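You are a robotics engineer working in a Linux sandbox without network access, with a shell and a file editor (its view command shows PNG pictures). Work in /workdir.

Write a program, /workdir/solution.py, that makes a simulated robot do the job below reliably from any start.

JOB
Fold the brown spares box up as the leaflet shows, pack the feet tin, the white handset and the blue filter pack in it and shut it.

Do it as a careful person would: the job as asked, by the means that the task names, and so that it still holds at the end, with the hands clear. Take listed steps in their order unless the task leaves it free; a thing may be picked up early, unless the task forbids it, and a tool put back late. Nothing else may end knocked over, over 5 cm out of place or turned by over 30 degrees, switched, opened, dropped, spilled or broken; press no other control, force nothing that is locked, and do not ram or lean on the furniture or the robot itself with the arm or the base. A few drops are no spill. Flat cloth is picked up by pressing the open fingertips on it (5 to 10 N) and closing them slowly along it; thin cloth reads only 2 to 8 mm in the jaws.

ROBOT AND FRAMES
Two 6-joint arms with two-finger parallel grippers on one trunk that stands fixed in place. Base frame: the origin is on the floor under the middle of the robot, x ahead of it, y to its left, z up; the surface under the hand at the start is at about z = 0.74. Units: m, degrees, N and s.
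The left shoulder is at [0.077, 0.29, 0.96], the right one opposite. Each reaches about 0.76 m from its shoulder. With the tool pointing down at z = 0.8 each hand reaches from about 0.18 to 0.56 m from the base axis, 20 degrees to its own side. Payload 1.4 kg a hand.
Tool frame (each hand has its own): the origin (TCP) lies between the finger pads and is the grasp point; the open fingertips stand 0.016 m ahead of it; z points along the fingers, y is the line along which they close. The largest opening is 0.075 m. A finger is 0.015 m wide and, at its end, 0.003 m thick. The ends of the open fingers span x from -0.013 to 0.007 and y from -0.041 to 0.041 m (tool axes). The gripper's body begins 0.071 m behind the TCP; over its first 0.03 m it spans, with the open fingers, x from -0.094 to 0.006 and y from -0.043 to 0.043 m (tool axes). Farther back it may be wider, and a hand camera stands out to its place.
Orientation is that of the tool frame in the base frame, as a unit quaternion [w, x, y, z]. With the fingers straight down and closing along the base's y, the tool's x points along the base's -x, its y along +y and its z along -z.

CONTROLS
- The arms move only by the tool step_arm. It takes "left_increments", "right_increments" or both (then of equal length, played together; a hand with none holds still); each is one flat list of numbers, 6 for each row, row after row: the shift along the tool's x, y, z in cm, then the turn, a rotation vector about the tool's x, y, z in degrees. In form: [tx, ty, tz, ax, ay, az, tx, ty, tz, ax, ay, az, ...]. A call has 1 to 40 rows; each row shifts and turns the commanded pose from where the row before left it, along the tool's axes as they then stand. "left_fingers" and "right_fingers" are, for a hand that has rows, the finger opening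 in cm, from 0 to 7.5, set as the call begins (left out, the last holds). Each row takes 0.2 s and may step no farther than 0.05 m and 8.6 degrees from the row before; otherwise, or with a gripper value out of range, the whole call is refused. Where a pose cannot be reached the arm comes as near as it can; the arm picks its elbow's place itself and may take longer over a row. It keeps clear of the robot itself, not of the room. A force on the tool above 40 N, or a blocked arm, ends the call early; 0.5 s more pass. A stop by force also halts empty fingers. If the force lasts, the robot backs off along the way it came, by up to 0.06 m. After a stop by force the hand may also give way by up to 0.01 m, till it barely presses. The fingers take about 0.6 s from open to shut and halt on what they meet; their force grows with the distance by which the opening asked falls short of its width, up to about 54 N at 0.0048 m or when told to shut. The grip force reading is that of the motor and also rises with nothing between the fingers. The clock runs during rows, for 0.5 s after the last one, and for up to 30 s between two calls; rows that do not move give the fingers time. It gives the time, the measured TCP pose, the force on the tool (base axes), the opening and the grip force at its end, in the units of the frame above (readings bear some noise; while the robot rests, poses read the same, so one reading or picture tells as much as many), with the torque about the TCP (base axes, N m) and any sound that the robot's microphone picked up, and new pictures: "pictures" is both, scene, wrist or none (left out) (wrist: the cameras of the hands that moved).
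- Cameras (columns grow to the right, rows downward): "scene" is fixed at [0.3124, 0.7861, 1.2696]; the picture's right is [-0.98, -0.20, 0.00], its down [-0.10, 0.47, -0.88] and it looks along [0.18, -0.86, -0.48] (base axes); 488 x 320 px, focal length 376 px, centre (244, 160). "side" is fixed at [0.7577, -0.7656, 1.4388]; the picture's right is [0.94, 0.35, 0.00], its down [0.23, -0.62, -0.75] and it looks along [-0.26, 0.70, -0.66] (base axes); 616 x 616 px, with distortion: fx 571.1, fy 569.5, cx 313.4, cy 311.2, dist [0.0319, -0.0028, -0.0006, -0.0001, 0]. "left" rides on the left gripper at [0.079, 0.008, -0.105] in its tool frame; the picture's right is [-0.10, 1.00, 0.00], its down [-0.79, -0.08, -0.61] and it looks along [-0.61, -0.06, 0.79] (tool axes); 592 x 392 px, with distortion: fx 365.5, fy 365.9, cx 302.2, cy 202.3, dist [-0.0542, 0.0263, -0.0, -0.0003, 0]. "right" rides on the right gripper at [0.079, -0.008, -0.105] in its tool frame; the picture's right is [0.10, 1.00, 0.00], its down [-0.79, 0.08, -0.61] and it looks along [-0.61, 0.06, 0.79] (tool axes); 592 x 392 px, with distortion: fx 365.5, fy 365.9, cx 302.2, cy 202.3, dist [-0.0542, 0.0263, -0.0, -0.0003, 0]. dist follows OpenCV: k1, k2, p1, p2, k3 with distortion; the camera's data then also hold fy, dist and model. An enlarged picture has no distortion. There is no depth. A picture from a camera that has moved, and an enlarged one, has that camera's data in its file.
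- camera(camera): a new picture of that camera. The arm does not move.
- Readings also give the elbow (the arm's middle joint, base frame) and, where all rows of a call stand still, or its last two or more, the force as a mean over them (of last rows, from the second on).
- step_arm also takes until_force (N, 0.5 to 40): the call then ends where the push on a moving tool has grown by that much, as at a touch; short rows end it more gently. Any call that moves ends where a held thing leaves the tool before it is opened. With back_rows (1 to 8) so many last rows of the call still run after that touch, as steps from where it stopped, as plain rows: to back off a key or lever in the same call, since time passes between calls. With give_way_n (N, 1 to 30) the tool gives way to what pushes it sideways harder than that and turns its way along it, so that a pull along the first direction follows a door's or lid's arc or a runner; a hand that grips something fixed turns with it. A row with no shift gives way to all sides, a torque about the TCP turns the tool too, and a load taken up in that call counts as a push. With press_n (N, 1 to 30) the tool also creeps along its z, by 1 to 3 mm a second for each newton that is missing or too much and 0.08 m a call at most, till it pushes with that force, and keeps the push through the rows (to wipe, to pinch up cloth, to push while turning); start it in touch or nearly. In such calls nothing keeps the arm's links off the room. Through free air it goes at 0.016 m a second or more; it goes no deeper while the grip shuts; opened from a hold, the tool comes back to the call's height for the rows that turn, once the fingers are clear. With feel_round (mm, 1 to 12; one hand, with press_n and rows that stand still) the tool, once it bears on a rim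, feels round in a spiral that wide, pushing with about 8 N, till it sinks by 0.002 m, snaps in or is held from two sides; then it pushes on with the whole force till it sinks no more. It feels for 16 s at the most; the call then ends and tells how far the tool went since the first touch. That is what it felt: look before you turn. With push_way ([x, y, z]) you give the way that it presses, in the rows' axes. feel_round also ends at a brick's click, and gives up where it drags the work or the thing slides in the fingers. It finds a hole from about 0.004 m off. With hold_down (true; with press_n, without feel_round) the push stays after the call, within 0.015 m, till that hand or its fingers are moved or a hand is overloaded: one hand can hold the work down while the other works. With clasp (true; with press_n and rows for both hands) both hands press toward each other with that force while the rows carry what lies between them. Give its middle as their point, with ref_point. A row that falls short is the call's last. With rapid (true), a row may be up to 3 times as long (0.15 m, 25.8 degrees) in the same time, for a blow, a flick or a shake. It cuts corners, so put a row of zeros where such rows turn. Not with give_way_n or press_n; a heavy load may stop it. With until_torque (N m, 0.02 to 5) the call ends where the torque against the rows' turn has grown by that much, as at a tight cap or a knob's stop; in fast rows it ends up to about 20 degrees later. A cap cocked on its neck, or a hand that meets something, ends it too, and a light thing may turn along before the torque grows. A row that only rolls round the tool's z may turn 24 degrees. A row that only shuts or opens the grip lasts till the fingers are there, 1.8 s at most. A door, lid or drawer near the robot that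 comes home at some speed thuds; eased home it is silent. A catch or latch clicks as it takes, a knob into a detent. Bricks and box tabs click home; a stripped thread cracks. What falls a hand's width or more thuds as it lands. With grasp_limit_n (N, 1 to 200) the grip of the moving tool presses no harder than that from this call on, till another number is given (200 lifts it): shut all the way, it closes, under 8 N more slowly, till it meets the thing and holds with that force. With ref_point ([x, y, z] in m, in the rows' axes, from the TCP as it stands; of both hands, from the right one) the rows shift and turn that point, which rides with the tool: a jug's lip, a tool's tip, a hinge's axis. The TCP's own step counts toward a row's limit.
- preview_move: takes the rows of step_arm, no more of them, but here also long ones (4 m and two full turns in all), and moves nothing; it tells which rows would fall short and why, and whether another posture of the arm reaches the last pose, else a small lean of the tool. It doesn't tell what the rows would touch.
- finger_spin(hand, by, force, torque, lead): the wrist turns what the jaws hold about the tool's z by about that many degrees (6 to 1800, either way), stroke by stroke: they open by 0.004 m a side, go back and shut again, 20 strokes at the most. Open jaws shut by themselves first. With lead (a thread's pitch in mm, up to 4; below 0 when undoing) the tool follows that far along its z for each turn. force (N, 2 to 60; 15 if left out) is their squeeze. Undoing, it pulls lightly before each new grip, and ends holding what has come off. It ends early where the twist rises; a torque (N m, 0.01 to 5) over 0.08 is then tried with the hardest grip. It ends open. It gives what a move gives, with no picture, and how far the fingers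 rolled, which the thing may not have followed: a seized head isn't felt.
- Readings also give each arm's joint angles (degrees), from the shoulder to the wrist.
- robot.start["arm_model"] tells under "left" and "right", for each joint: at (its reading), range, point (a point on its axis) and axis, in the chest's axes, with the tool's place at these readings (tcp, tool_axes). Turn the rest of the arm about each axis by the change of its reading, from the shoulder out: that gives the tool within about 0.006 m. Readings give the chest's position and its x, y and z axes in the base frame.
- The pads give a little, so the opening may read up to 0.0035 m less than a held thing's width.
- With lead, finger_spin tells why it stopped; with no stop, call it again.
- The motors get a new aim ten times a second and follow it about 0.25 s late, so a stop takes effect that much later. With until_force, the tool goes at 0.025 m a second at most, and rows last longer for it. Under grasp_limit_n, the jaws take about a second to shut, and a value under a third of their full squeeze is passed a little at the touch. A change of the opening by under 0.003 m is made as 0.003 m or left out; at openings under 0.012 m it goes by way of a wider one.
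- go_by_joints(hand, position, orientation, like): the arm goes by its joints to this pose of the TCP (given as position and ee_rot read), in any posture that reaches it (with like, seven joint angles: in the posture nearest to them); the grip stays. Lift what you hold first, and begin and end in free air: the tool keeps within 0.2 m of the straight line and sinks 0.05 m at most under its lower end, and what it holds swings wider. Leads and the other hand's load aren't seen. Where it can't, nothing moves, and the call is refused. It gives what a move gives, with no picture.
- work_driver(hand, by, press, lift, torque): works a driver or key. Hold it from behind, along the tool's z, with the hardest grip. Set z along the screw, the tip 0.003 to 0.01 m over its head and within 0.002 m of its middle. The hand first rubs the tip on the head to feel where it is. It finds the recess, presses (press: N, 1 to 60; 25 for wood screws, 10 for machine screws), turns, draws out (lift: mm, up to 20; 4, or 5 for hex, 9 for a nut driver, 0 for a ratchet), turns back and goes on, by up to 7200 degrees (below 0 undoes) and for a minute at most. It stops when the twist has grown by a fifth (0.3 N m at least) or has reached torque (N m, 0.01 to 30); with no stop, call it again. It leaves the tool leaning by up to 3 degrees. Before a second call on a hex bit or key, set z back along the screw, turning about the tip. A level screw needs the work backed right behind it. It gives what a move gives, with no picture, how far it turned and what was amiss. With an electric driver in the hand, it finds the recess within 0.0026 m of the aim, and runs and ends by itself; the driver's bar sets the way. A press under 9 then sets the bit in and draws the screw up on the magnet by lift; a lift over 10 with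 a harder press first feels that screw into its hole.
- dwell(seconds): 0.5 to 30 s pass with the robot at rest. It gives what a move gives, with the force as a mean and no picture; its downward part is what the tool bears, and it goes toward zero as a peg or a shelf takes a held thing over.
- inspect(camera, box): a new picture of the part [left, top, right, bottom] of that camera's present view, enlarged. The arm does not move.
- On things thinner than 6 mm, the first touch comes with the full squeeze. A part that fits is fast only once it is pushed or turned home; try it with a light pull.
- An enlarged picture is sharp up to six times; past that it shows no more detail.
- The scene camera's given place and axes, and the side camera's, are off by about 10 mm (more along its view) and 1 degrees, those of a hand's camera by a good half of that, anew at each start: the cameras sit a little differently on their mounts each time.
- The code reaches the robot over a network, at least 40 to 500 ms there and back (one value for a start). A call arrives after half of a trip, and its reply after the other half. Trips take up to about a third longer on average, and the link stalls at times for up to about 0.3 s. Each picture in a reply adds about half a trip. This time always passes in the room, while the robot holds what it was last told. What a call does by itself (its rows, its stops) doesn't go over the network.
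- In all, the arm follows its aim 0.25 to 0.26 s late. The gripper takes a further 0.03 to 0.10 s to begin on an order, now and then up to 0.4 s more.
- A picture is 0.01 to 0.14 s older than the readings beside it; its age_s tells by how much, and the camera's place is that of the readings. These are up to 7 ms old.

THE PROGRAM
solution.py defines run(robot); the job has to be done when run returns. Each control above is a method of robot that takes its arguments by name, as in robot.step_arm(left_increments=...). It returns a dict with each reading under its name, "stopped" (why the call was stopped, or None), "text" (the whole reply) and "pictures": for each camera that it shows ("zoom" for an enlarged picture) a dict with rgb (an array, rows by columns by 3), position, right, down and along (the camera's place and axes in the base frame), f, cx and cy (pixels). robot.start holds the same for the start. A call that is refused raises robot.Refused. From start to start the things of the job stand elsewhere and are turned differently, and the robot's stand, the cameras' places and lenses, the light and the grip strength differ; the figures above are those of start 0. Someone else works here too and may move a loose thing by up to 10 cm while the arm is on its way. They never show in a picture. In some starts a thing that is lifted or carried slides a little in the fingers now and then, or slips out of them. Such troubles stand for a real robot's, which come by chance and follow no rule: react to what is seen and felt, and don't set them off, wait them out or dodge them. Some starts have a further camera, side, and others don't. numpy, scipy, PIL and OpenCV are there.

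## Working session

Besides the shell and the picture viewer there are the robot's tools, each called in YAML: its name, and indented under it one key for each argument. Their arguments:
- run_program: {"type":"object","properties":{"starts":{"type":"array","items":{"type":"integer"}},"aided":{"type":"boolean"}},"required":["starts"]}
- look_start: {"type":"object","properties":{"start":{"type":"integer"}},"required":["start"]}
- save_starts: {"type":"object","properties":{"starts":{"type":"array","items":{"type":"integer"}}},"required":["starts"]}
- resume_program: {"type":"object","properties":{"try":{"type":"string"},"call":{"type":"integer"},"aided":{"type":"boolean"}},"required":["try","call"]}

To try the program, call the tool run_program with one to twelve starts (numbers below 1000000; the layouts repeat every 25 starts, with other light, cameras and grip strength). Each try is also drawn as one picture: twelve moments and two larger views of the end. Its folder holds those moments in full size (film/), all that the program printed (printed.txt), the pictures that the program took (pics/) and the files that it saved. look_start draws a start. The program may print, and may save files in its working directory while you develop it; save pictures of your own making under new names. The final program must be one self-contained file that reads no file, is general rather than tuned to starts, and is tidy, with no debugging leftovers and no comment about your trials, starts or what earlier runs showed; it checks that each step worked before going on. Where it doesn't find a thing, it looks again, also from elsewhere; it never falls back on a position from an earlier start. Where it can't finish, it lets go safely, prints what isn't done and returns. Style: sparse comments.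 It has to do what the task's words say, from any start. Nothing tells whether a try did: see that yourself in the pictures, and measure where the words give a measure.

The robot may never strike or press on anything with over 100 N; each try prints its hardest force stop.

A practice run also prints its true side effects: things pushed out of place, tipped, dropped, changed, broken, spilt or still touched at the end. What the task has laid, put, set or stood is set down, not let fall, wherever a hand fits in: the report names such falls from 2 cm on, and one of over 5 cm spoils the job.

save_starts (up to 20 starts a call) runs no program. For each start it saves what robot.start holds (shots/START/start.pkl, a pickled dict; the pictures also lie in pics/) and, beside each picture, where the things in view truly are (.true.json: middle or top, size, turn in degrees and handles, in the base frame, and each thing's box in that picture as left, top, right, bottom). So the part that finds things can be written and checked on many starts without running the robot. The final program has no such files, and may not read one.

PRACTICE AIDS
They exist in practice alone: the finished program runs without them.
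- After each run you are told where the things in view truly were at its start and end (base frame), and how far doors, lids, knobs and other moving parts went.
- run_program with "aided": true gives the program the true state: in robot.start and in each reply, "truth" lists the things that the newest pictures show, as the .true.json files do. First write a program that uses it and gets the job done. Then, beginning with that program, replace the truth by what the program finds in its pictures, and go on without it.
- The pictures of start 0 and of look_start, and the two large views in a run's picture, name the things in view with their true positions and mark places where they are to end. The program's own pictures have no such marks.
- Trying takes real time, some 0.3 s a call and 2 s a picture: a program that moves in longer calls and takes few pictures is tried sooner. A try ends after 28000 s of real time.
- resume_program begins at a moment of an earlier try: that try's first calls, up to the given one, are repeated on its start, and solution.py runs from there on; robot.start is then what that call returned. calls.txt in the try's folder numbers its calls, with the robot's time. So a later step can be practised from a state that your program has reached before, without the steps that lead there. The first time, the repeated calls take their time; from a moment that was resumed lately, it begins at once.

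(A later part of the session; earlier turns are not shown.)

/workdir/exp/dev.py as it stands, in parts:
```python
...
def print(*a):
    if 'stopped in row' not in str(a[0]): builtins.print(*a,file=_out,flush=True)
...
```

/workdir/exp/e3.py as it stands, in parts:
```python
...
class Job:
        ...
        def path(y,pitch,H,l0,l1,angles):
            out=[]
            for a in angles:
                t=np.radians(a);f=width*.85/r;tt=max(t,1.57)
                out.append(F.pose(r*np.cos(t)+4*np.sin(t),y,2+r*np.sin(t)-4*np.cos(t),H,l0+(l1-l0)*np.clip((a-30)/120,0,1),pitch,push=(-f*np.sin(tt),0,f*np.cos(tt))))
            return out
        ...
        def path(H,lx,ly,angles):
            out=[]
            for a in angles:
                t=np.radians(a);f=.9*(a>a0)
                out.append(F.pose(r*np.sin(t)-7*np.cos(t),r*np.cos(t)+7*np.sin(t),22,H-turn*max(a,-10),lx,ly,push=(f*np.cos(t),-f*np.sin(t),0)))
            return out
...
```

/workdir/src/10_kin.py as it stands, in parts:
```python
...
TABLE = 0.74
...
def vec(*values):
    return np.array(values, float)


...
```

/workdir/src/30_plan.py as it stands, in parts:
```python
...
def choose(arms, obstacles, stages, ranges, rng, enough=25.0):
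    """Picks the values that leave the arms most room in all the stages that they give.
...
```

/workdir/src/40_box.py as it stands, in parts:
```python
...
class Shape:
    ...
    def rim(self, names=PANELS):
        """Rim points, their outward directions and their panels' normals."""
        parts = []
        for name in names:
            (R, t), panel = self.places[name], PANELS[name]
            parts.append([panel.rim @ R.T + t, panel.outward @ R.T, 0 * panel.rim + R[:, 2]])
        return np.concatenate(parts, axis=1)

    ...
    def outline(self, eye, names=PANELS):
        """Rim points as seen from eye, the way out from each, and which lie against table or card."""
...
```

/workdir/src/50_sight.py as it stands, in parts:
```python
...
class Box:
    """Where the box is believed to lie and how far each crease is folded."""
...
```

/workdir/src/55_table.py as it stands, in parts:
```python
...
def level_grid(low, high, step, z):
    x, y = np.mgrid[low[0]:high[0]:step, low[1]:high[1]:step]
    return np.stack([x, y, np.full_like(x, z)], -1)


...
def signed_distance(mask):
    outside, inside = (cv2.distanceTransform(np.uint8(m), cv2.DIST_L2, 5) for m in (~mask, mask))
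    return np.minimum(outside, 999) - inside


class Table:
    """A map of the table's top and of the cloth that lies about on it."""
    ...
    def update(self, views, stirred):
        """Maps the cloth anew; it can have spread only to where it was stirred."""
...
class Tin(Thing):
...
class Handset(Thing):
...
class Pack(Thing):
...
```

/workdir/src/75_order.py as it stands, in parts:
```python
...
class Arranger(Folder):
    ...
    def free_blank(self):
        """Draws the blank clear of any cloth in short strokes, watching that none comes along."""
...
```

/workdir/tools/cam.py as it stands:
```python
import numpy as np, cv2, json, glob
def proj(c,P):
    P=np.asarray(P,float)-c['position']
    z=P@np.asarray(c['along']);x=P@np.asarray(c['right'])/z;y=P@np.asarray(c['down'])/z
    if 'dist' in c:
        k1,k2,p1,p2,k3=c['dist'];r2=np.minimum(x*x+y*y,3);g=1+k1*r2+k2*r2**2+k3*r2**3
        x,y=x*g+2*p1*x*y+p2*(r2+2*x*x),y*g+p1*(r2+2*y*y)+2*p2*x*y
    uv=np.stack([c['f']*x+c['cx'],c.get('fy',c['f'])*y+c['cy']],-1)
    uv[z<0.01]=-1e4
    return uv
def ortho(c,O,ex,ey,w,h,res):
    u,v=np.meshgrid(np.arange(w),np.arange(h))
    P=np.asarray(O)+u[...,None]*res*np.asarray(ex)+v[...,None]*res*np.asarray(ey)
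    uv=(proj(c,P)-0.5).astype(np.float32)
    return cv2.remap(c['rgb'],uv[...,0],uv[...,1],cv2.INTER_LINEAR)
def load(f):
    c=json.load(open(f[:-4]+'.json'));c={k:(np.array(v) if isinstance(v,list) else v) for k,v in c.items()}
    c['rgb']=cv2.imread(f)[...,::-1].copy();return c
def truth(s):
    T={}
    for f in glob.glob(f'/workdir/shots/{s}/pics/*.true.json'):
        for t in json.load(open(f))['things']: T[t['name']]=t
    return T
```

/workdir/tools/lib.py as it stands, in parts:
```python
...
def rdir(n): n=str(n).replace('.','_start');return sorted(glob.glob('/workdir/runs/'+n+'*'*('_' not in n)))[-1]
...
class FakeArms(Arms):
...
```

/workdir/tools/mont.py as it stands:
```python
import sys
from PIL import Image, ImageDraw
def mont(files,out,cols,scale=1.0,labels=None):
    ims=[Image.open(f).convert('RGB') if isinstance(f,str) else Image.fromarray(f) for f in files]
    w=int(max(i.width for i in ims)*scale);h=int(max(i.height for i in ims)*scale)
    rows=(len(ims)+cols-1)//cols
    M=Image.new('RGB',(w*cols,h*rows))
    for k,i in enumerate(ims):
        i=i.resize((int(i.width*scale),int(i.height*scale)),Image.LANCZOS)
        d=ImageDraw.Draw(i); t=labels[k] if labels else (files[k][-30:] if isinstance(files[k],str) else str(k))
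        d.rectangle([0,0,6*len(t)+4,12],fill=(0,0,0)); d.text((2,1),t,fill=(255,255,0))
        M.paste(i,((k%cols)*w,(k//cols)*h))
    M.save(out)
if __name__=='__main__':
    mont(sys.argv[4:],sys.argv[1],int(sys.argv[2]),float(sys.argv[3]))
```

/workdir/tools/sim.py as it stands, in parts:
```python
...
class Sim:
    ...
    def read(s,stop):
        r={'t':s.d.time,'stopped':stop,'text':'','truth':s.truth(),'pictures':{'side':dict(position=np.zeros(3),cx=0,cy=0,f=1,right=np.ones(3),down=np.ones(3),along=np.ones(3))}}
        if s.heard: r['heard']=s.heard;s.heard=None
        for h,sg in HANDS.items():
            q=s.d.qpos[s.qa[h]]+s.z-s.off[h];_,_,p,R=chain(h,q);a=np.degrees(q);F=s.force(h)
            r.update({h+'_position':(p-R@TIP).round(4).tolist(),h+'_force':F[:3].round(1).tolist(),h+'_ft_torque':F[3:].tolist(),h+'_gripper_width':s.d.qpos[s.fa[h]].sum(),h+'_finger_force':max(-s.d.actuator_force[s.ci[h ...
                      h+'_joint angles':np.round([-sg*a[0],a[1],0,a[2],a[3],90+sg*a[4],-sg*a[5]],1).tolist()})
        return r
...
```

```bash
cd /workdir; ls runs | tail -30; ls runs/062_start122; cat runs/062_start122/printed.txt; tail -5 runs/062_start122/calls.txt | cut -c1-200; ls shots | head -50; nproc; free -g
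```

```text
060_start32
060_start35
060_start38
060_start41
060_start46
060_start47
061_start26
061_start29
061_start30
061_start31
061_start32
061_start33
061_start34
061_start39
061_start42
061_start43
061_start46
061_start49
062_start103
062_start105
062_start107
062_start109
062_start111
062_start112
062_start113
062_start116
062_start117
062_start121
062_start122
062_start123
calls.txt
film.png
printed.txt
solution.py
Done: finding the box.
Done: freeing it.
Done: folding the sides up.
Done: turning the ears in.
Done: locking the front wall.
Done: folding the lid's wings and flap.
packing the feet tin: the feet tin has been moved
packing the feet tin: the feet tin is not under the hand
packing the feet tin: the feet tin has been moved
packing the feet tin: the fingers do not pass the feet tin
packing the feet tin: the feet tin is not under the hand
packing the feet tin: the feet tin is not under the hand
packing the feet tin: the fingers do not pass the feet tin
packing the feet tin: the fingers do not pass the feet tin
packing the feet tin: the feet tin is not under the hand
Gave up: packing the feet tin. Not done: packing, shutting the lid.
860 1897.8 s step_arm
861 1901.2 s step_arm
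862 1903.6 s step_arm
863 1904.8 s go_by_joints
864 1905.6 s go_by_joints
0
1
10
11
12
13
14
15
16
17
18
19
2
20
21
22
23
24
3
4
5
6
7
8
9
2
               total        used        free      shared  buff/cache   available
Mem:               3           0           3           0           0           3
Swap:              0           0           0
```

```bash
cd /workdir; ls shots/2 shots/2/* | head -30; ls start0/pics; ls runs | grep -E "start(0|2|10|15|19|20|35|25|27|40|44|45)$"; cat tools/brief.py; cat tools/lib.py; cat tools/resume.py
```

```text
shots/2/start.pkl

shots/2:
pics
start.pkl

shots/2/pics:
000_left.json
000_left.png
000_left.true.json
000_right.json
000_right.png
000_right.true.json
000_scene.json
000_scene.png
000_scene.true.json
000_side.json
000_side.png
000_side.true.json
000_left.json
000_left.png
000_right.json
000_right.png
000_scene.json
000_scene.png
000_side.json
000_side.png
005_start0
008_start0
009_start0
010_start0
011_start0
012_start0
013_start0
014_start0
015_start0
016_start0
017_start0
018_start0
019_start0
020_start0
021_start0
022_start0
023_start0
024_start0
025_start0
026_start0
027_start0
028_start0
029_start0
030_start0
031_start0
032_start0
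033_start0
034_start0
035_start0
036_start0
037_start0
038_start0
039_start0
040_start0
041_start0
042_start0
043_start0
044_start0
045_start0
046_start0
047_start0
048_start0
053_start0
054_start0
057_start0
057_start10
057_start2
057_start20
058_start0
058_start10
058_start19
058_start2
058_start20
059_start15
059_start19
059_start20
060_start35
import re,sys
for s in sys.argv[2:]:
    o=[]
    for l in open(f'runs/{sys.argv[1]}_start{s}/out.txt'):
        m=re.match(r'(\d+) (\w+)( [-\d,.]+)? > (.*)',l)
        if l.startswith('== creased'): break
        if m:
            w=[x for x in m[4].split() if re.match(r'!?(s[NF]|w[NF]|flap|inner|front|e[NF][fb])=',x) and x.split('=')[1] not in('1','-0','-1','0')]
            k=m[2]
            o.append('/' if k=='slide' else (k[:4]+':' if k in('park','roll_front') else '')+(','.join(w).replace('inner','i').replace('flap','f').replace('=','') or '.'))
        elif 'STOP' in l: o.append('STOP')
        elif l.startswith('  plan'): o.append('P')
        elif re.match(r'[a-z ]+:',l): o.append('['+l.split(':')[1][:28]+']')
    print(s,' '.join(o))
import sys,glob,pickle,json
sys.path.insert(0,'/workdir/tools')
for _f in sorted(glob.glob('/workdir/src/[0-8]*.py')): exec(compile(open(_f).read(),_f,'exec'))
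np.set_printoptions(precision=2,suppress=True,linewidth=200)
from mont import mont
from cam import load,truth
def q2R(q): return Rotation.from_quat([q[1],q[2],q[3],q[0]]).as_matrix()
def rdir(n): n=str(n).replace('.','_start');return sorted(glob.glob('/workdir/runs/'+n+'*'*('_' not in n)))[-1]
def getlog(n): return pickle.load(open(rdir(n)+'/log.pkl','rb'))
def rpose(r,h): R=q2R(r[h+'_ee_rot']);return np.array(r[h+'_position'])+R@TIP,R
class FakeArms(Arms):
    def __init__(s,cal): s.cal=dict(cal);s.way={};s.goal={h:None for h in HANDS}
class Run:
    """a finished try: R.view(shot), R.looks, R.survey()"""
    def __init__(s,n):
        s.dir=rdir(n);s.__dict__.update(pickle.load(open(s.dir+'/looks.pkl','rb')));s.log=getlog(n);s.arms=FakeArms(s.cal);s.file={}
        import zlib;m=[pickle.loads(zlib.decompress(x)) for x in list(pickle.load(open(s.dir+'/marks.pkl','rb')).values())[:1]];s.edge=m[0]['table'][0] if m and 'table' in m[0] else None
        for h in HANDS:
            F=sorted(glob.glob(s.dir+f'/pics/*_{h}.png'),key=lambda f:int(f.split('/')[-1].split('_')[0]));S=[x for x in s.shots if x['hand']==h]
            for x,f in zip(S,F[len(F)-len(S):]): s.file[x['n'],h]=f
    def view(s,x,bal=True):
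        s.arms.reading=s.log[x['i']][2];s.arms.way[x['hand']]=x['way'];c=load(s.file[x['n'],x['hand']]);v=View(s.arms,x['hand'],c);v.rgb=c['rgb']
        if bal: v.balance(*s.balances[v.hand])
        if bal and s.edge: v.mind_floor(s.edge)
        return v
    def survey(s): return [s.view(x) for x in s.shots[:2*len(SURVEY)]]
def overlay(v,box,k=2,col=(0,255,0),im=None):
    im=cv2.resize(v.rgb,None,fx=k,fy=k,interpolation=cv2.INTER_CUBIC) if im is None else im
    P,_,o,i=Shape(box.angles).outline(box.frame.local(v.place()[0]))
    for p in v.pixels(box.frame.world(P[o|i])): cv2.circle(im,tuple(np.clip((p+.5)*k,-9,9999).astype(int).tolist()),0 if k<2 else 1,col,-1)
    return im
import sys,glob,pickle,zlib
n=sys.argv[1].replace('.','_start');d=sorted(glob.glob('/workdir/runs/'+n+'*'*('_' not in n)))[-1];k=sys.argv[2]
m=pickle.load(open(d+'/marks.pkl','rb'))[int(k) if k.isdigit() else k]
print('STATE=',repr(m));print(d.split('/')[-1],'call',pickle.loads(zlib.decompress(m))['call'],file=sys.stderr)
```

```bash
cd /workdir; for r in 057_start0 057_start10 057_start2 058_start0 058_start10 058_start2 058_start19 058_start20 059_start15 059_start19 059_start20 060_start35; do echo "--- $r"; [ -f runs/$r/out.txt ] && head -14 runs/$r/out.txt | cut -c1-220; done
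```

```text
--- 057_start0
found 462,-46,-67.7 agree 0.99 451,-47,-68.0 edge 0.283 tin=408,306,130 hand=652,61,-153 pack=675,-427,112
== survey 28
28 slide 412,-16,-76.3 PIN 655,-164,1 > at=433,-20,-66.8   
52 slide 393,10,-75.4 PIN 643,-167,1 > at=399,9,-68.8   
78 slide 398,84,-90.0 > at=389,78,-84.4   
92 raising > at=391,78,-84.5 sF=14 !sF=18  
119 raising > at=389,78,-84.4 sF=33   
146 raising > sF=64   
  plan pinch left 90 y=3 pitch=-6 room=5
177 raising > at=388,78,-84.4 sN=22   
  plan pinch left 90 y=3 pitch=-6 room=5
204 raising > at=390,78,-84.5 sN=38   
  plan pinch left 90 y=2 pitch=-6 room=6
231 raising > at=389,78,-84.5 sN=66   
--- 057_start10
found 328,-69,96.9 agree 0.99 336,-61,98.0 edge 0.136 tin=223,354,50 hand=416,318,-120 pack=630,-334,168
== survey 28
28 slide 278,-99,94.0 PIN 478,-71,1 > at=323,-91,106.9   agree 0.99/8
59 slide 273,-101,98.3 PIN 475,-80,1 > at=298,-99,106.8   
86 raising > at=299,-99,106.8 sF=13   
113 raising > at=297,-101,106.3 sF=33   
140 raising > at=298,-100,106.4 sF=61   
171 slide 366,-140,96.0 > at=350,-132,108.0   
185 slide 390,-152,102.2 PIN 340,-344,1 > at=357,-133,106.9   
   STOP [('slide', 1292)] +217  the force on the tool passed its limit at 40 N (the
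211 slide 377,-133,104.1 PIN 346,-344,1 >    
228 slide 387,-133,101.2 PIN 343,-344,1 > at=385,-129,105.5   
254 slide 395,-119,105.5 PIN 361,-341,1 > at=391,-121,104.3   
280 slide 386,-100,90.0 > at=385,-97,93.2   
--- 057_start2
found 484,-100,-63.1 agree 0.99 486,-96,-63.0 edge 0.271 tin=345,264,154 hand=560,228,44 pack=678,-520,120
== survey 28
28 slide 434,-70,-68.9 PIN 661,-179,1 > at=467,-82,-65.8   
54 slide 417,-52,-71.5 PIN 643,-173,1 > at=463,-76,-66.7   agree 0.99/8
84 slide 413,-46,-72.5 PIN 640,-170,1 > at=442,-57,-68.5   
110 slide 392,-67,-77.1 PIN 613,-155,1 > at=416,-65,-72.6   
136 slide 366,-55,-81.2 PIN 583,-110,1 > at=400,-55,-72.0   
162 slide 360,-25,-77.7 PIN 571,-107,1 > at=401,-40,-76.8   
188 slide 361,-20,-85.4 PIN 565,-101,1 > at=399,-35,-78.2   
214 slide 369,-5,-83.9 PIN 562,-104,1 > at=395,-21,-80.5   
240 slide 365,9,-86.2 PIN 556,-98,1 > at=395,-13,-82.9   
266 slide 365,7,-91.5 PIN 550,-86,1 > at=396,-9,-84.6   
292 raising > at=396,-7,-83.8 sF=14   
319 slide 376,23,-89.5 PIN 550,-92,1 > at=393,5,-87.0   
--- 058_start0
found 462,-46,-67.7 agree 0.99 451,-47,-68.0 edge 0.283 tin=408,306,130 hand=652,61,-153 pack=676,-428,112
== survey 28 2min
28 lift_hem 631,-173 by 57,10 > at=465,-46,-65.8   
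62 slide 425,-16,-71.5 > at=431,-22,-68.9   
== free 80 9min
80 slide 398,84,-90.0 > at=395,71,-84.5   
== placed 94 10min

  plan carry right lean=40 tilt=6 0 0 along=-5 180 room=-25123
100 fetch >   pack=573,-370,112!534,-386,-47 
118 pack=539,-387,134
  plan carry left lean=40 tilt=6 0 0 along=-5 180 room=-17151
120 fetch >   hand=563,308,-166 
end 06:05 06:16 138 cpu 23 at=396,71,-85.0 wF=1
--- 058_start10
found 328,-69,96.9 agree 0.99 336,-61,98.0 edge 0.136 tin=223,354,50 hand=416,318,-120 pack=630,-333,168
== survey 28 1min
28 lift_hem 460,-77 by 51,4 > at=328,-69,96.9   
61 slide 298,-99,91.1 > at=302,-95,93.2   
== free 79 9min
== placed 79 9min

end 06:05 06:14 85 cpu 16 at=302,-95,93.2 eNb=1 sF=1 eFb=1
--- 058_start2
found 484,-100,-63.1 agree 0.99 486,-96,-63.0 edge 0.271 tin=345,264,154 hand=560,228,44 pack=679,-520,120
== survey 28 1min
28 lift_hem 628,-152 by 70,-7 > at=496,-98,-57.8   
FAILED REAL TIME LIMIT
end 06:05 06:22 81 cpu 13 at=498,-98,-57.3 sF=4 wF=1
--- 058_start19
found 441,118,-69.3 agree 0.98 454,121,-69.0 edge 0.262 tin=381,432,165 hand=517,434,64 pack=649,-271,159
== survey 28 1min
28 lift_hem 610,-29 by 59,15 > at=445,119,-64.8   
59 lift_hem 637,-11 by 49,1 > at=449,119,-61.8  ORAN+11+3 
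  plan lift_hem right heading=24 lean=48 room=-9
   STOP [('lift_hem', 1306)] +111  the arm was blocked; the commanded pose is now the 
FAILED REAL TIME LIMIT
end 06:05 06:22 111 cpu 16 at=449,119,-61.3 lid=1 wF=2
--- 058_start20
found 314,-91,105.7 agree 0.99 316,-91,106.1 edge 0.142 tin=252,312,22 hand=418,246,-10 pack=628,-356,132
== survey 28 2min
28 lift_hem 466,-173 by 53,9 > at=319,-88,108.7  ORAN+10+4 
   STOP [('lift_hem', 1305)] +78  the force on the tool passed its limit at 40 N (the
60 lift_hem 481,-158 by 48,1 > at=317,-88,107.7   
FAILED REAL TIME LIMIT
end 06:05 06:21 118 cpu 18 at=317,-88,107.4 eNb=1 sF=1 eFf=1 eFb=1
--- 059_start15
found 434,-9,-92.7 agree 0.97 435,-9,-93.2 edge 0.223 tin=396,290,74 hand=514,375,-170 pack=636,-351,56
== survey 28 2min
28 draw_out 394,21,-89.9 PIN 580,-74,1 > at=407,11,-89.2   
== free 57 16min
57 slide 398,68,-90.0 > at=401,59,-90.6   
71 raising > at=403,59,-90.8 sF=14   
98 raising > at=402,59,-90.8 sF=31   
125 raising > at=403,59,-91.0 sF=68   
158 raising > at=400,60,-90.8 sN=20 !sN=15  
185 raising > at=401,59,-91.0 sN=32   
212 raising > at=400,60,-90.8 sN=59   
245 setting > sF=87 eFf=-5 eFb=-6   
276 setting > at=400,60,-90.9 sN=86 eNf=-14 eNb=-17   
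== sides 309 27min
--- 059_start19
found 441,118,-69.3 agree 0.98 454,121,-69.0 edge 0.262 tin=381,432,165 hand=518,434,64 pack=649,-271,159
== survey 28 2min
28 draw_out 401,108,-75.1 PIN 640,-20,1 > at=422,111,-65.8   
56 draw_out 392,101,-71.5 PIN 628,-14,1 > at=413,106,-63.4   
82 draw_out 383,96,-69.2 PIN 637,-14,1 FIRM > at=361,93,-58.4  ORAN-4-2 agree 0.84/4
== free 113 74min
113 slide 398,100,-90.0 > at=383,105,-74.7   
127 slide 398,100,-90.0 > at=392,102,-82.2   
141 slide 398,100,-90.0 > at=394,101,-85.8   
155 raising > at=395,101,-85.8 sF=17   
182 raising > at=395,101,-86.0 sF=34   
209 raising > at=396,101,-85.9 sF=63   
242 slide 422,100,-90.0 > at=416,101,-87.0   
FAILED REAL TIME LIMIT
--- 059_start20
found 314,-91,105.7 agree 0.99 316,-91,106.1 edge 0.142 tin=252,312,22 hand=418,246,-10 pack=628,-356,132
== survey 28 2min
28 draw_out 284,-101,99.9 PIN 487,-161,1 > at=307,-98,109.0   
drawing the box out: left hand would fall short: row 2, 3 (row 2: the arm would meet the robot's body; short by 0.012 m and 3.0 degrees; no clear posture reaches the last pose from here; it does with the tool turned by [
59 draw_out 277,-108,103.2 PIN 493,-164,1 FIRM > at=307,-100,108.4   
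drawing the box out: left hand would fall short: row 2, 3, 4 (row 2: the arm would meet the robot's body; short by 0.022 m and 4.0 degrees; no clear posture reaches the last pose from here; it does with the tool turned b
FAILED REAL TIME LIMIT
end 06:51 08:12 113 cpu 17 at=306,-100,108.0 eNb=1 eFf=1
--- 060_start35
found 328,-69,96.8 agree 0.99 336,-61,98.0 edge 0.139 tin=388,-572,147!223,353,-130 hand=416,318,-120 pack=629,-334,168
== survey 15 2min
15 draw_out 288,-79,91.1 PIN 478,-65,1 > at=319,-78,101.3   
  plan draw_out left y=161 x=1 heading=-7 lean=0 pin_heading=4 pin_lean=0 room=-6
drawing the box out: left hand out of reach, approached as far as the arm can: row 1 (row 1: the arm would meet the robot's body; short by 0.017 m and 3.0 degrees)
32 draw_out 279,-68,95.6 PIN 481,-80,1 FIRM > at=321,-75,102.2   
FAILED REAL TIME LIMIT
end 09:13 10:13 60 cpu 18 at=319,-76,102.0
```

```bash
cd /workdir; cat tools/mont.py; python3 - <<'E'
import cv2,numpy as np,os
ims=[]
for s in (0,2,10,15,19,20):
    f=f'shots/{s}/pics/000_side.png'
    if not os.path.exists(f): f=f'shots/{s}/pics/000_scene.png'
    im=cv2.imread(f);print(s,f,im.shape)
    im=cv2.resize(im,(600,int(600*im.shape[0]/im.shape[1])))
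    c=np.zeros((600,600,3),np.uint8);c[:im.shape[0]]=im
    cv2.putText(c,str(s),(10,40),0,1.3,(0,255,0),3);ims.append(c)
cv2.imwrite('view/cl.png',np.vstack([np.hstack(ims[:3]),np.hstack(ims[3:])]))
E
```

```text
import sys
from PIL import Image, ImageDraw
def mont(files,out,cols,scale=1.0,labels=None):
    ims=[Image.open(f).convert('RGB') if isinstance(f,str) else Image.fromarray(f) for f in files]
    w=int(max(i.width for i in ims)*scale);h=int(max(i.height for i in ims)*scale)
    rows=(len(ims)+cols-1)//cols
    M=Image.new('RGB',(w*cols,h*rows))
    for k,i in enumerate(ims):
        i=i.resize((int(i.width*scale),int(i.height*scale)),Image.LANCZOS)
        d=ImageDraw.Draw(i); t=labels[k] if labels else (files[k][-30:] if isinstance(files[k],str) else str(k))
        d.rectangle([0,0,6*len(t)+4,12],fill=(0,0,0)); d.text((2,1),t,fill=(255,255,0))
        M.paste(i,((k%cols)*w,(k//cols)*h))
    M.save(out)
if __name__=='__main__':
    mont(sys.argv[4:],sys.argv[1],int(sys.argv[2]),float(sys.argv[3]))
0 shots/0/pics/000_side.png (616, 616, 3)
2 shots/2/pics/000_side.png (616, 616, 3)
10 shots/10/pics/000_side.png (616, 616, 3)
15 shots/15/pics/000_side.png (616, 616, 3)
19 shots/19/pics/000_side.png (616, 616, 3)
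20 shots/20/pics/000_side.png (616, 616, 3)
```

View /workdir/view/cl.png

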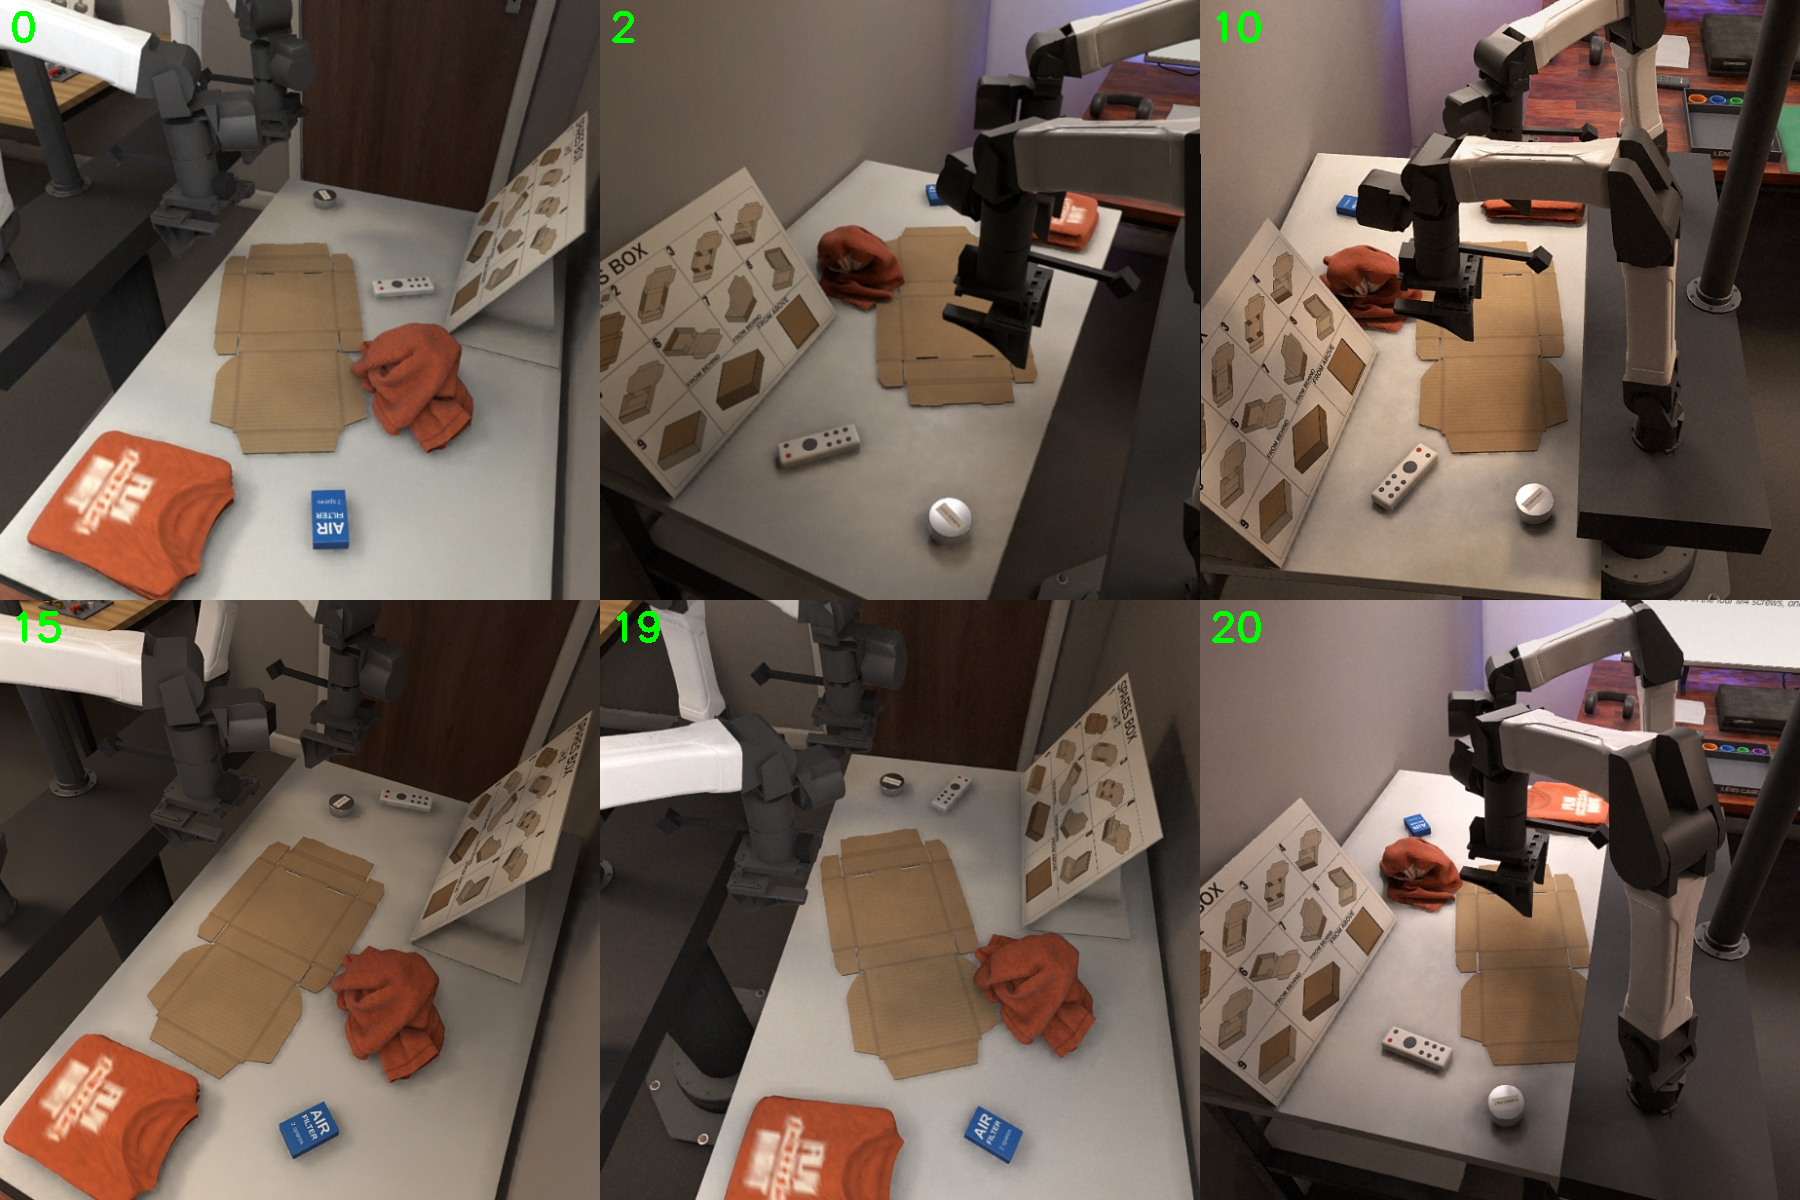

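```bash
cd /workdir; cat tools/map.py; cat runs/057_start10/out.txt | cut -c1-200 | tail -32; cat runs/057_start20/out.txt | cut -c1-200 | tail; cat src/30_plan.py
```

```text
exec(open('/workdir/tools/lib.py').read())
ims=[]
for n in sys.argv[1:]:
    R=Run(n);V=R.survey();T=Table(V);b=Box();b.place=R.tf[1] if R.tf[1].any() else R.looks[0]['before'][0];b.mirror=1 if np.sin(b.place[2])<0 else -1
    P=level_grid((.45,-.3),(.85,.1),.001,TABLE+.004)
    rgb=mosaic(V,P,lambda v,p,_:v.sample(np.float32(v.rgb),v.pixels(p)).transpose(2,0,1))[0].transpose(1,2,0).astype(np.uint8).copy()
    c=mosaic(V,P,lambda v,p,_:v.sample(v.cloth,v.pixels(p)))[0]
    sh=Shape(b.angles);ob=T.off(*[b.frame.world(sh.rim([k])[0]) for k in PANELS])
    for m,col in ((T.at(T.cloth,P),(0,255,0)),(c>.5,(255,255,0)),(T.at(ob,P)<0,(0,0,255))): cv2.drawContours(rgb,cv2.findContours(np.uint8(m),1,1)[0],-1,col,1)
    ims.append(rgb[::-1,::-1].copy());print(n,'gap %.3f'%T.at(T.off_cloth,b.rim()).min(),(T.cloth&(ob<-.004)).sum())
mont(ims,'view/a.png',min(4,len(ims)),1,sys.argv[1:])
710 lifting > at=391,-99,90.6 inner=8   
739 lifting > at=392,-102,90.6 inner=14 !ridge=4  
770 lifting > at=391,-105,90.5 inner=17   
797 lifting > at=391,-107,90.5 inner=23 !inner=18  
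826 setting > sN=87   
849 setting > sF=89   
872 crease_ridge > at=391,-108,90.5 front=21 ridge=42   
   heard click, click
918 roll_front > at=392,-109,90.4 front=90 ridge=100 inner=88 !ridge=89  
== front 988
988 folding > at=392,-109,90.3 ridge=90 inner=90 sN=90 eNf=90 sF=90 wF=16 eFf=90   
1017 folding > at=392,-110,91.4 wF=34 !wF=38  
1044 folding > at=395,-110,91.2 wF=85   
1075 folding > at=393,-110,91.2 wN=17   
1102 folding > at=396,-114,89.0 wN=35   
1129 folding > at=395,-113,89.1 wN=88   
1162 folding > at=394,-110,89.2 flap=16   
1191 folding > at=394,-107,89.2 flap=38   
== creased 1220
looking: left hand would fall short: row 15 (row 15: the arm would meet the robot's body; short by 0.022 m and 6.0 degrees; no clear posture reaches the last pose from here; it does with the tool turn
last):
  File "solution.py", line 2020, in run
  File "solution.py", line 2029, in body
  File "solution.py", line 1895, in pack_all
  File "solution.py", line 1882, in pack
  File "solution.py", line 1988, in locate
  File "solution.py", line 1159, in locate
  File "solution.py", line 977, in find
  File "solution.py", line 956, in match
TypeError: cannot unpack non-iterable numpy.float32 object

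end 21:05 22:11 1224 cpu 98 at=394,-107,89.2 front=89 ridge=89 inner=90 flap=38 sN=89 wN=87 eNf=90 eNb=92 sF=89 wF=82 eFf=90 eFb=91
FAILED finding the flat box
end 21:05 21:08 80 cpu 12 at=316,-91,106.1 eNf=2


# ---------------------------------------------------------------- choosing postures

HAND_BALLS = np.array([[-10, 35, -12, 6], [-10, -35, -12, 6], [40, 38, -76, 6], [40, -38, -76, 6],
                       [-92, 20, -77, 12], [-92, -20, -77, 12], [-48, 0, -135, 36],
                       [87, 0, -135, 18], [-45, 0, -182, 36]]) / 1000
BALL_RADII = np.r_[HAND_BALLS[:, 3], 0.035, 0.052, 0.04]


def arm_room(hand, poses, opening, cal):
    """For many poses at once: the joints' margin in degrees, and balls that cover the arm."""
    p, R = np.array([w[0] for w in poses]) - cal[6:9], np.array([w[1] for w in poses])
    wrist = p - R @ (TIP + (0.044, 0, 0.1663))
    reach = wrist - arm_base(hand)
    span = np.hypot(reach[:, 0], reach[:, 1])
    out = reach * (1, 1, 0) / span[:, None]
    side = np.cross(UP, out)
    swing = np.arcsin(np.clip((R[:, :, 2] * side).sum(1), -1, 1))
    pitch = np.arctan2(-R[:, 2, 2], (R[:, :, 2] * out).sum(1))
    along = np.cos(pitch)[:, None] * out - np.sin(pitch)[:, None] * UP
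    back = np.cross(along, side)
    roll = np.arctan2((R[:, :, 1] * back).sum(1), -(R[:, :, 0] * back).sum(1))
    r = span - LINKS[0, 0] - LINKS[3, 0] * np.cos(pitch)
    z = reach[:, 2] + LINKS[3, 0] * np.sin(pitch)
    upper, fore = LINKS[1, 2], np.linalg.norm(LINKS[2])
    c = (r * r + z * z - upper ** 2 - fore ** 2) / (2 * upper * fore)
    bend = np.arccos(np.clip(c, -1, 1)) - 3 * np.maximum(c - 1, 0)
    shoulder = np.arctan2(r, z) - np.arctan2(fore * np.sin(bend), upper + fore * np.cos(bend))
    elbow = bend + np.arctan2(LINKS[2, 2], LINKS[2, 0])
    q = np.c_[0 * r, shoulder, elbow, pitch - shoulder - elbow + np.pi / 2, swing, roll] - cal[:6]
    room = np.minimum(q - JOINT_LOW, JOINT_HIGH - q)
    room[:, 2] = (room[:, 2] - 0.1) / 2
    local = HAND_BALLS[:, :3] + np.sign(HAND_BALLS[:, 1:2]) * vec(0, opening / 2000, 0)
    knuckle = wrist - 0.068 * along
    forearm = np.sin(shoulder + bend)[:, None] * out + np.cos(shoulder + bend)[:, None] * UP
    balls = np.concatenate([p[:, None] + local @ R.transpose(0, 2, 1),
                            np.stack([wrist + 0.068 * back, knuckle, knuckle - 0.12 * forearm], 1)], 1)
    return np.degrees(room.min(1)), balls


def finger_points(pose, opening):
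    """Points along the fingers' outer edges."""
    up = np.arange(0.0, 71.0, 5.0)
    thickness, flare = np.interp(up, (0, 27, 66), (2, 6.5, 23)), np.interp(up, (0, 50, 70), (6, 56, 95))
    lines = [np.c_[x, side * (y + opening / 2), -up] for side in (1, -1)
             for x, y in ((6 + 0 * up, thickness), (-flare, np.minimum(thickness, 5)))]
    return pose[0] + np.concatenate(lines) @ pose[1].T / 1000


def room_in_box(frame, pose, opening):
    """How far the fingers stay from the walls, in mm."""
    points = frame.local(finger_points(pose, opening))
    return np.min((81, 77) - np.abs(points[points[:, 2] < WALL + 7, :2]), initial=50)


def room_from(points, pose):
    """How far the hand's body and camera stay from the points, in mm."""
    balls = pose[0] + HAND_BALLS[2:, :3] @ pose[1].T
    return 1000 * (cdist(points, balls) - HAND_BALLS[2:, 3]).min()


def led_poses(hand, poses):
    """The commands lie beyond the poses that push hard, and need room as well."""
    led = []
    for p, R, *push in poses:
        if push and np.abs(push[0]).max() > 8:
            q = solve_joints(hand, p, R)
            led.append(chain(hand, q + joint_load(hand, q, push[0]) / STIFFNESS)[2:])
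    return led


def tightness(arms, obstacles, stage):
    """The least room, in mm, that the hands' (poses, opening) leave; a degree counts as 2.5 mm."""
    if not isinstance(stage, dict):
        return stage
    room, covers = [], []
    for hand, (poses, opening) in stage.items():
        margin, balls = arm_room(hand, poses + led_poses(hand, poses), opening, arms.cal[hand])
        slack = 8 * (np.arange(len(margin)) >= len(poses))
        plinth = np.maximum(np.maximum(balls - (0.162, 0.47, 0.88), (-1, -0.47, 0.76) - balls), 0)
        plinth = 1000 * (np.linalg.norm(plinth, axis=2) - BALL_RADII).min(1) - 8
        shoulder = 1000 * (np.linalg.norm((balls - arm_base(hand))[:, :-2, :2], axis=2) - BALL_RADII[:-2]).min(1) - 55
        room += [(np.minimum.reduce([2.5 * margin, plinth, shoulder]) + slack).min(),
                 1000 * (balls[:len(poses), 2:, 2] - BALL_RADII[2:] - TABLE).min()]
        covers.append(balls.reshape(-1, 3))
        if len(obstacles):
            body = balls[:len(poses), 2:].reshape(-1, 3) + arms.cal[hand][6:9]
            room.append(1000 * (cdist(body, obstacles).min(1) - np.resize(BALL_RADII[2:], len(body))).min())
    if len(covers) == 2:
        a, b = [np.resize(BALL_RADII, len(c)) for c in covers]
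        room.append(1000 * (cdist(*covers) - a[:, None] - b).min() - 10)
    return min(room)


def choose(arms, obstacles, stages, ranges, rng, enough=25.0):
    """Picks the values that leave the arms most room in all the stages that they give.

    A range is (low, liked, high, cost of straying) or a dict of options and their costs.
    """
    bounds = [(0, 0, len(r) - 1e-6, 0) if isinstance(r, dict) else r for r in ranges.values()]
    low, liked, high, weight = np.array(bounds, float).T

    def judged(x):
        cost = weight @ ((x - liked) / np.maximum(high - liked, liked - low).clip(1e-6)) ** 2
        choice = SimpleNamespace(**dict(zip(ranges, x)))
        for (name, options), value in zip(ranges.items(), x):
            if isinstance(options, dict):
                option = list(options)[int(value)]
                setattr(choice, name, option)
                cost += options[option]
        choice.room = min(tightness(arms, obstacles, stage) for stage in stages(choice))
        return cost - min(choice.room, enough), x, choice

    tried = [judged(liked)]
    if tried[0][2].room >= enough:
        return tried[0][2]
    tried += [judged(x) for x in rng.uniform(low, high, (25 * len(low), len(low)))]
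    for spread, kept in ((0.25, 12), (0.2, 8), (0.15, 4), (0.1, 2), (0.06, 1), (0.03, 1)):
        tried = sorted(tried, key=lambda t: t[0])[:kept]
        for i in np.arange(12 * len(low)) % kept:
            change = spread * (high - low) * rng.normal(size=len(low)) * (rng.random(len(low)) < 0.5)
            tried[i] = min(tried[i], judged(np.clip(tried[i][1] + change, low, high)), key=lambda t: t[0])
    return tried[0][2]
```

```bash
cd /workdir; cat > /tmp/m.py <<'E'
exec(open('/workdir/tools/lib.py').read())
import zlib
ims=[];L=[]
for n in sys.argv[1:]:
    n,k=(n+':').split(':')[:2]
    M=pickle.load(open(rdir(n)+'/marks.pkl','rb'));k=(int(k) if k.isdigit() else k) or 'survey'
    m=pickle.loads(zlib.decompress(M[k]));edge,top,cloth=m['table']
    b=Box();b.__dict__.update(m['box'])
    im=np.zeros(top.shape+(3,),np.uint8);im[top]=170;im[cloth]=(230,100,30);K=2
    im=cv2.resize(im,None,fx=K,fy=K,interpolation=cv2.INTER_NEAREST)
    px=lambda p:tuple(np.int32(((p[1::-1]-Table.LOW[::-1])/Table.CELL+.5)*K).tolist())
    for p in b.rim(): cv2.circle(im,px(p),1,(120,70,0),-1)
    for t,p in zip((Tin(),Handset(),Pack()),m['things']):
        if p is not None:
            for q in t.outline(p): cv2.circle(im,px(q),1,(0,0,255),-1)
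    for x in (.2,.3,.4,.5,.6): cv2.line(im,px(vec(x,-.65)),px(vec(x,.6)),(0,200,0),1)
    cv2.line(im,px(vec(.1,0)),px(vec(.85,0)),(0,200,0),1)
    ims.append(im[::-1,::-1].copy());L.append(n+' '+str(k))
mont(ims,'view/a.png',3,.7,L)
E
python3 /tmp/m.py 058.0 058.2 060.35 059.15 059.19 059.20
```

```text
(no output)
```

View /workdir/view/a.png

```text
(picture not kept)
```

```bash
cd /workdir; cat > /tmp/p.py <<'E'
exec(open('/workdir/tools/lib.py').read())
import zlib
class Stop(Exception): pass
class T(Job):
    def __init__(s,n,k):
        m=pickle.loads(zlib.decompress(pickle.load(open(rdir(n)+'/marks.pkl','rb'))[k]))
        s.arms=FakeArms(m['arms']['cal']);s.box=Box();s.box.__dict__.update(m['box']);s.things=s.tin,_,_=Tin(),Handset(),Pack()
        for t,p in zip(s.things,m['things']): t.place=p
        edge,top,cloth=m['table'];t=s.table=Table.__new__(Table);t.points=level_grid(t.LOW,t.HIGH,t.CELL,TABLE);t.edge=edge
        t.inland=t.CELL*signed_distance(~top);t.cloth=cloth;t.update([],False);s.rng=np.random.default_rng(0);s.retries=0
    def plan(s,stages,least=-10,**r):
        c=choose(s.arms,s.table.heaps,stages,r,s.rng);print('   ',*[f'{k}={v:.0f}' if isinstance(v,float) else v for k,v in vars(c).items() if isinstance(v,(float,str,int))]);raise Stop
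    def attempt(s,what,step,*v):
        print('  ',what,s.box.place*(1000,1000,57.3),'->',v[0]*(1000,1000,57.3),v[1:2])
        for f in (False,True):
            try: step(*v[:2],f)
            except Stop: pass
        raise Stop
for n in sys.argv[1:]:
    print(n)
    try: T(n,'survey').free_blank()
    except Stop: pass
E
OMP_NUM_THREADS=1 python3 /tmp/p.py 058.0 058.2 060.35 059.15 059.19 059.20
```

```text
058.0
   drawing the box out [461.62 -46.47 -67.69] -> [411.62 -16.47 -73.42] (array([ 0.66, -0.16,  0.74]),)
    left x=35 y=-26 heading=18 lean=1 pin_heading=10 pin_lean=36 0 9 room=26
    left x=24 y=-23 heading=-13 lean=7 pin_heading=12 pin_lean=36 40 press=21 room=26
058.2
   drawing the box out [484.11 -99.75 -63.14] -> [434.11 -69.75 -68.87] (array([ 0.66, -0.18,  0.74]),)
    left x=23 y=-35 heading=-21 lean=20 pin_heading=23 pin_lean=35 0 9 room=25
    left x=22 y=-35 heading=-29 lean=19 pin_heading=17 pin_lean=35 40 press=20 room=25
060.35
   drawing the box out [327.72 -69.02  96.83] -> [287.72 -79.02  91.1 ] (array([ 0.48, -0.07,  0.74]),)
    left x=-22 y=141 heading=38 lean=0 pin_heading=21 pin_lean=10 0 9 room=25
    left x=-59 y=157 heading=26 lean=0 pin_heading=18 pin_lean=5 40 press=21 room=25
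059.15
   drawing the box out [433.65  -9.48 -92.72] -> [393.65  20.52 -89.86] (array([ 0.58, -0.07,  0.74]),)
    left x=28 y=-34 heading=48 lean=0 pin_heading=21 pin_lean=26 0 9 room=25
    right x=36 y=172 heading=-18 lean=0 pin_heading=-37 pin_lean=40 40 press=21 room=25
059.19
   drawing the box out [441.23 117.8  -69.34] -> [401.23 107.8  -75.07] (array([ 0.64, -0.02,  0.74]),)
    left x=25 y=29 heading=9 lean=0 pin_heading=27 pin_lean=40 0 9 room=25
    left x=26 y=25 heading=10 lean=0 pin_heading=27 pin_lean=40 40 press=21 room=25
059.20
   drawing the box out [313.69 -91.32 105.66] -> [ 283.69 -101.32   99.93] (array([ 0.49, -0.16,  0.74]),)
    left x=-52 y=83 heading=-19 lean=0 pin_heading=34 pin_lean=10 0 9 room=25
    left x=-60 y=102 heading=-25 lean=0 pin_heading=-88 pin_lean=1 40 press=16 room=15
```

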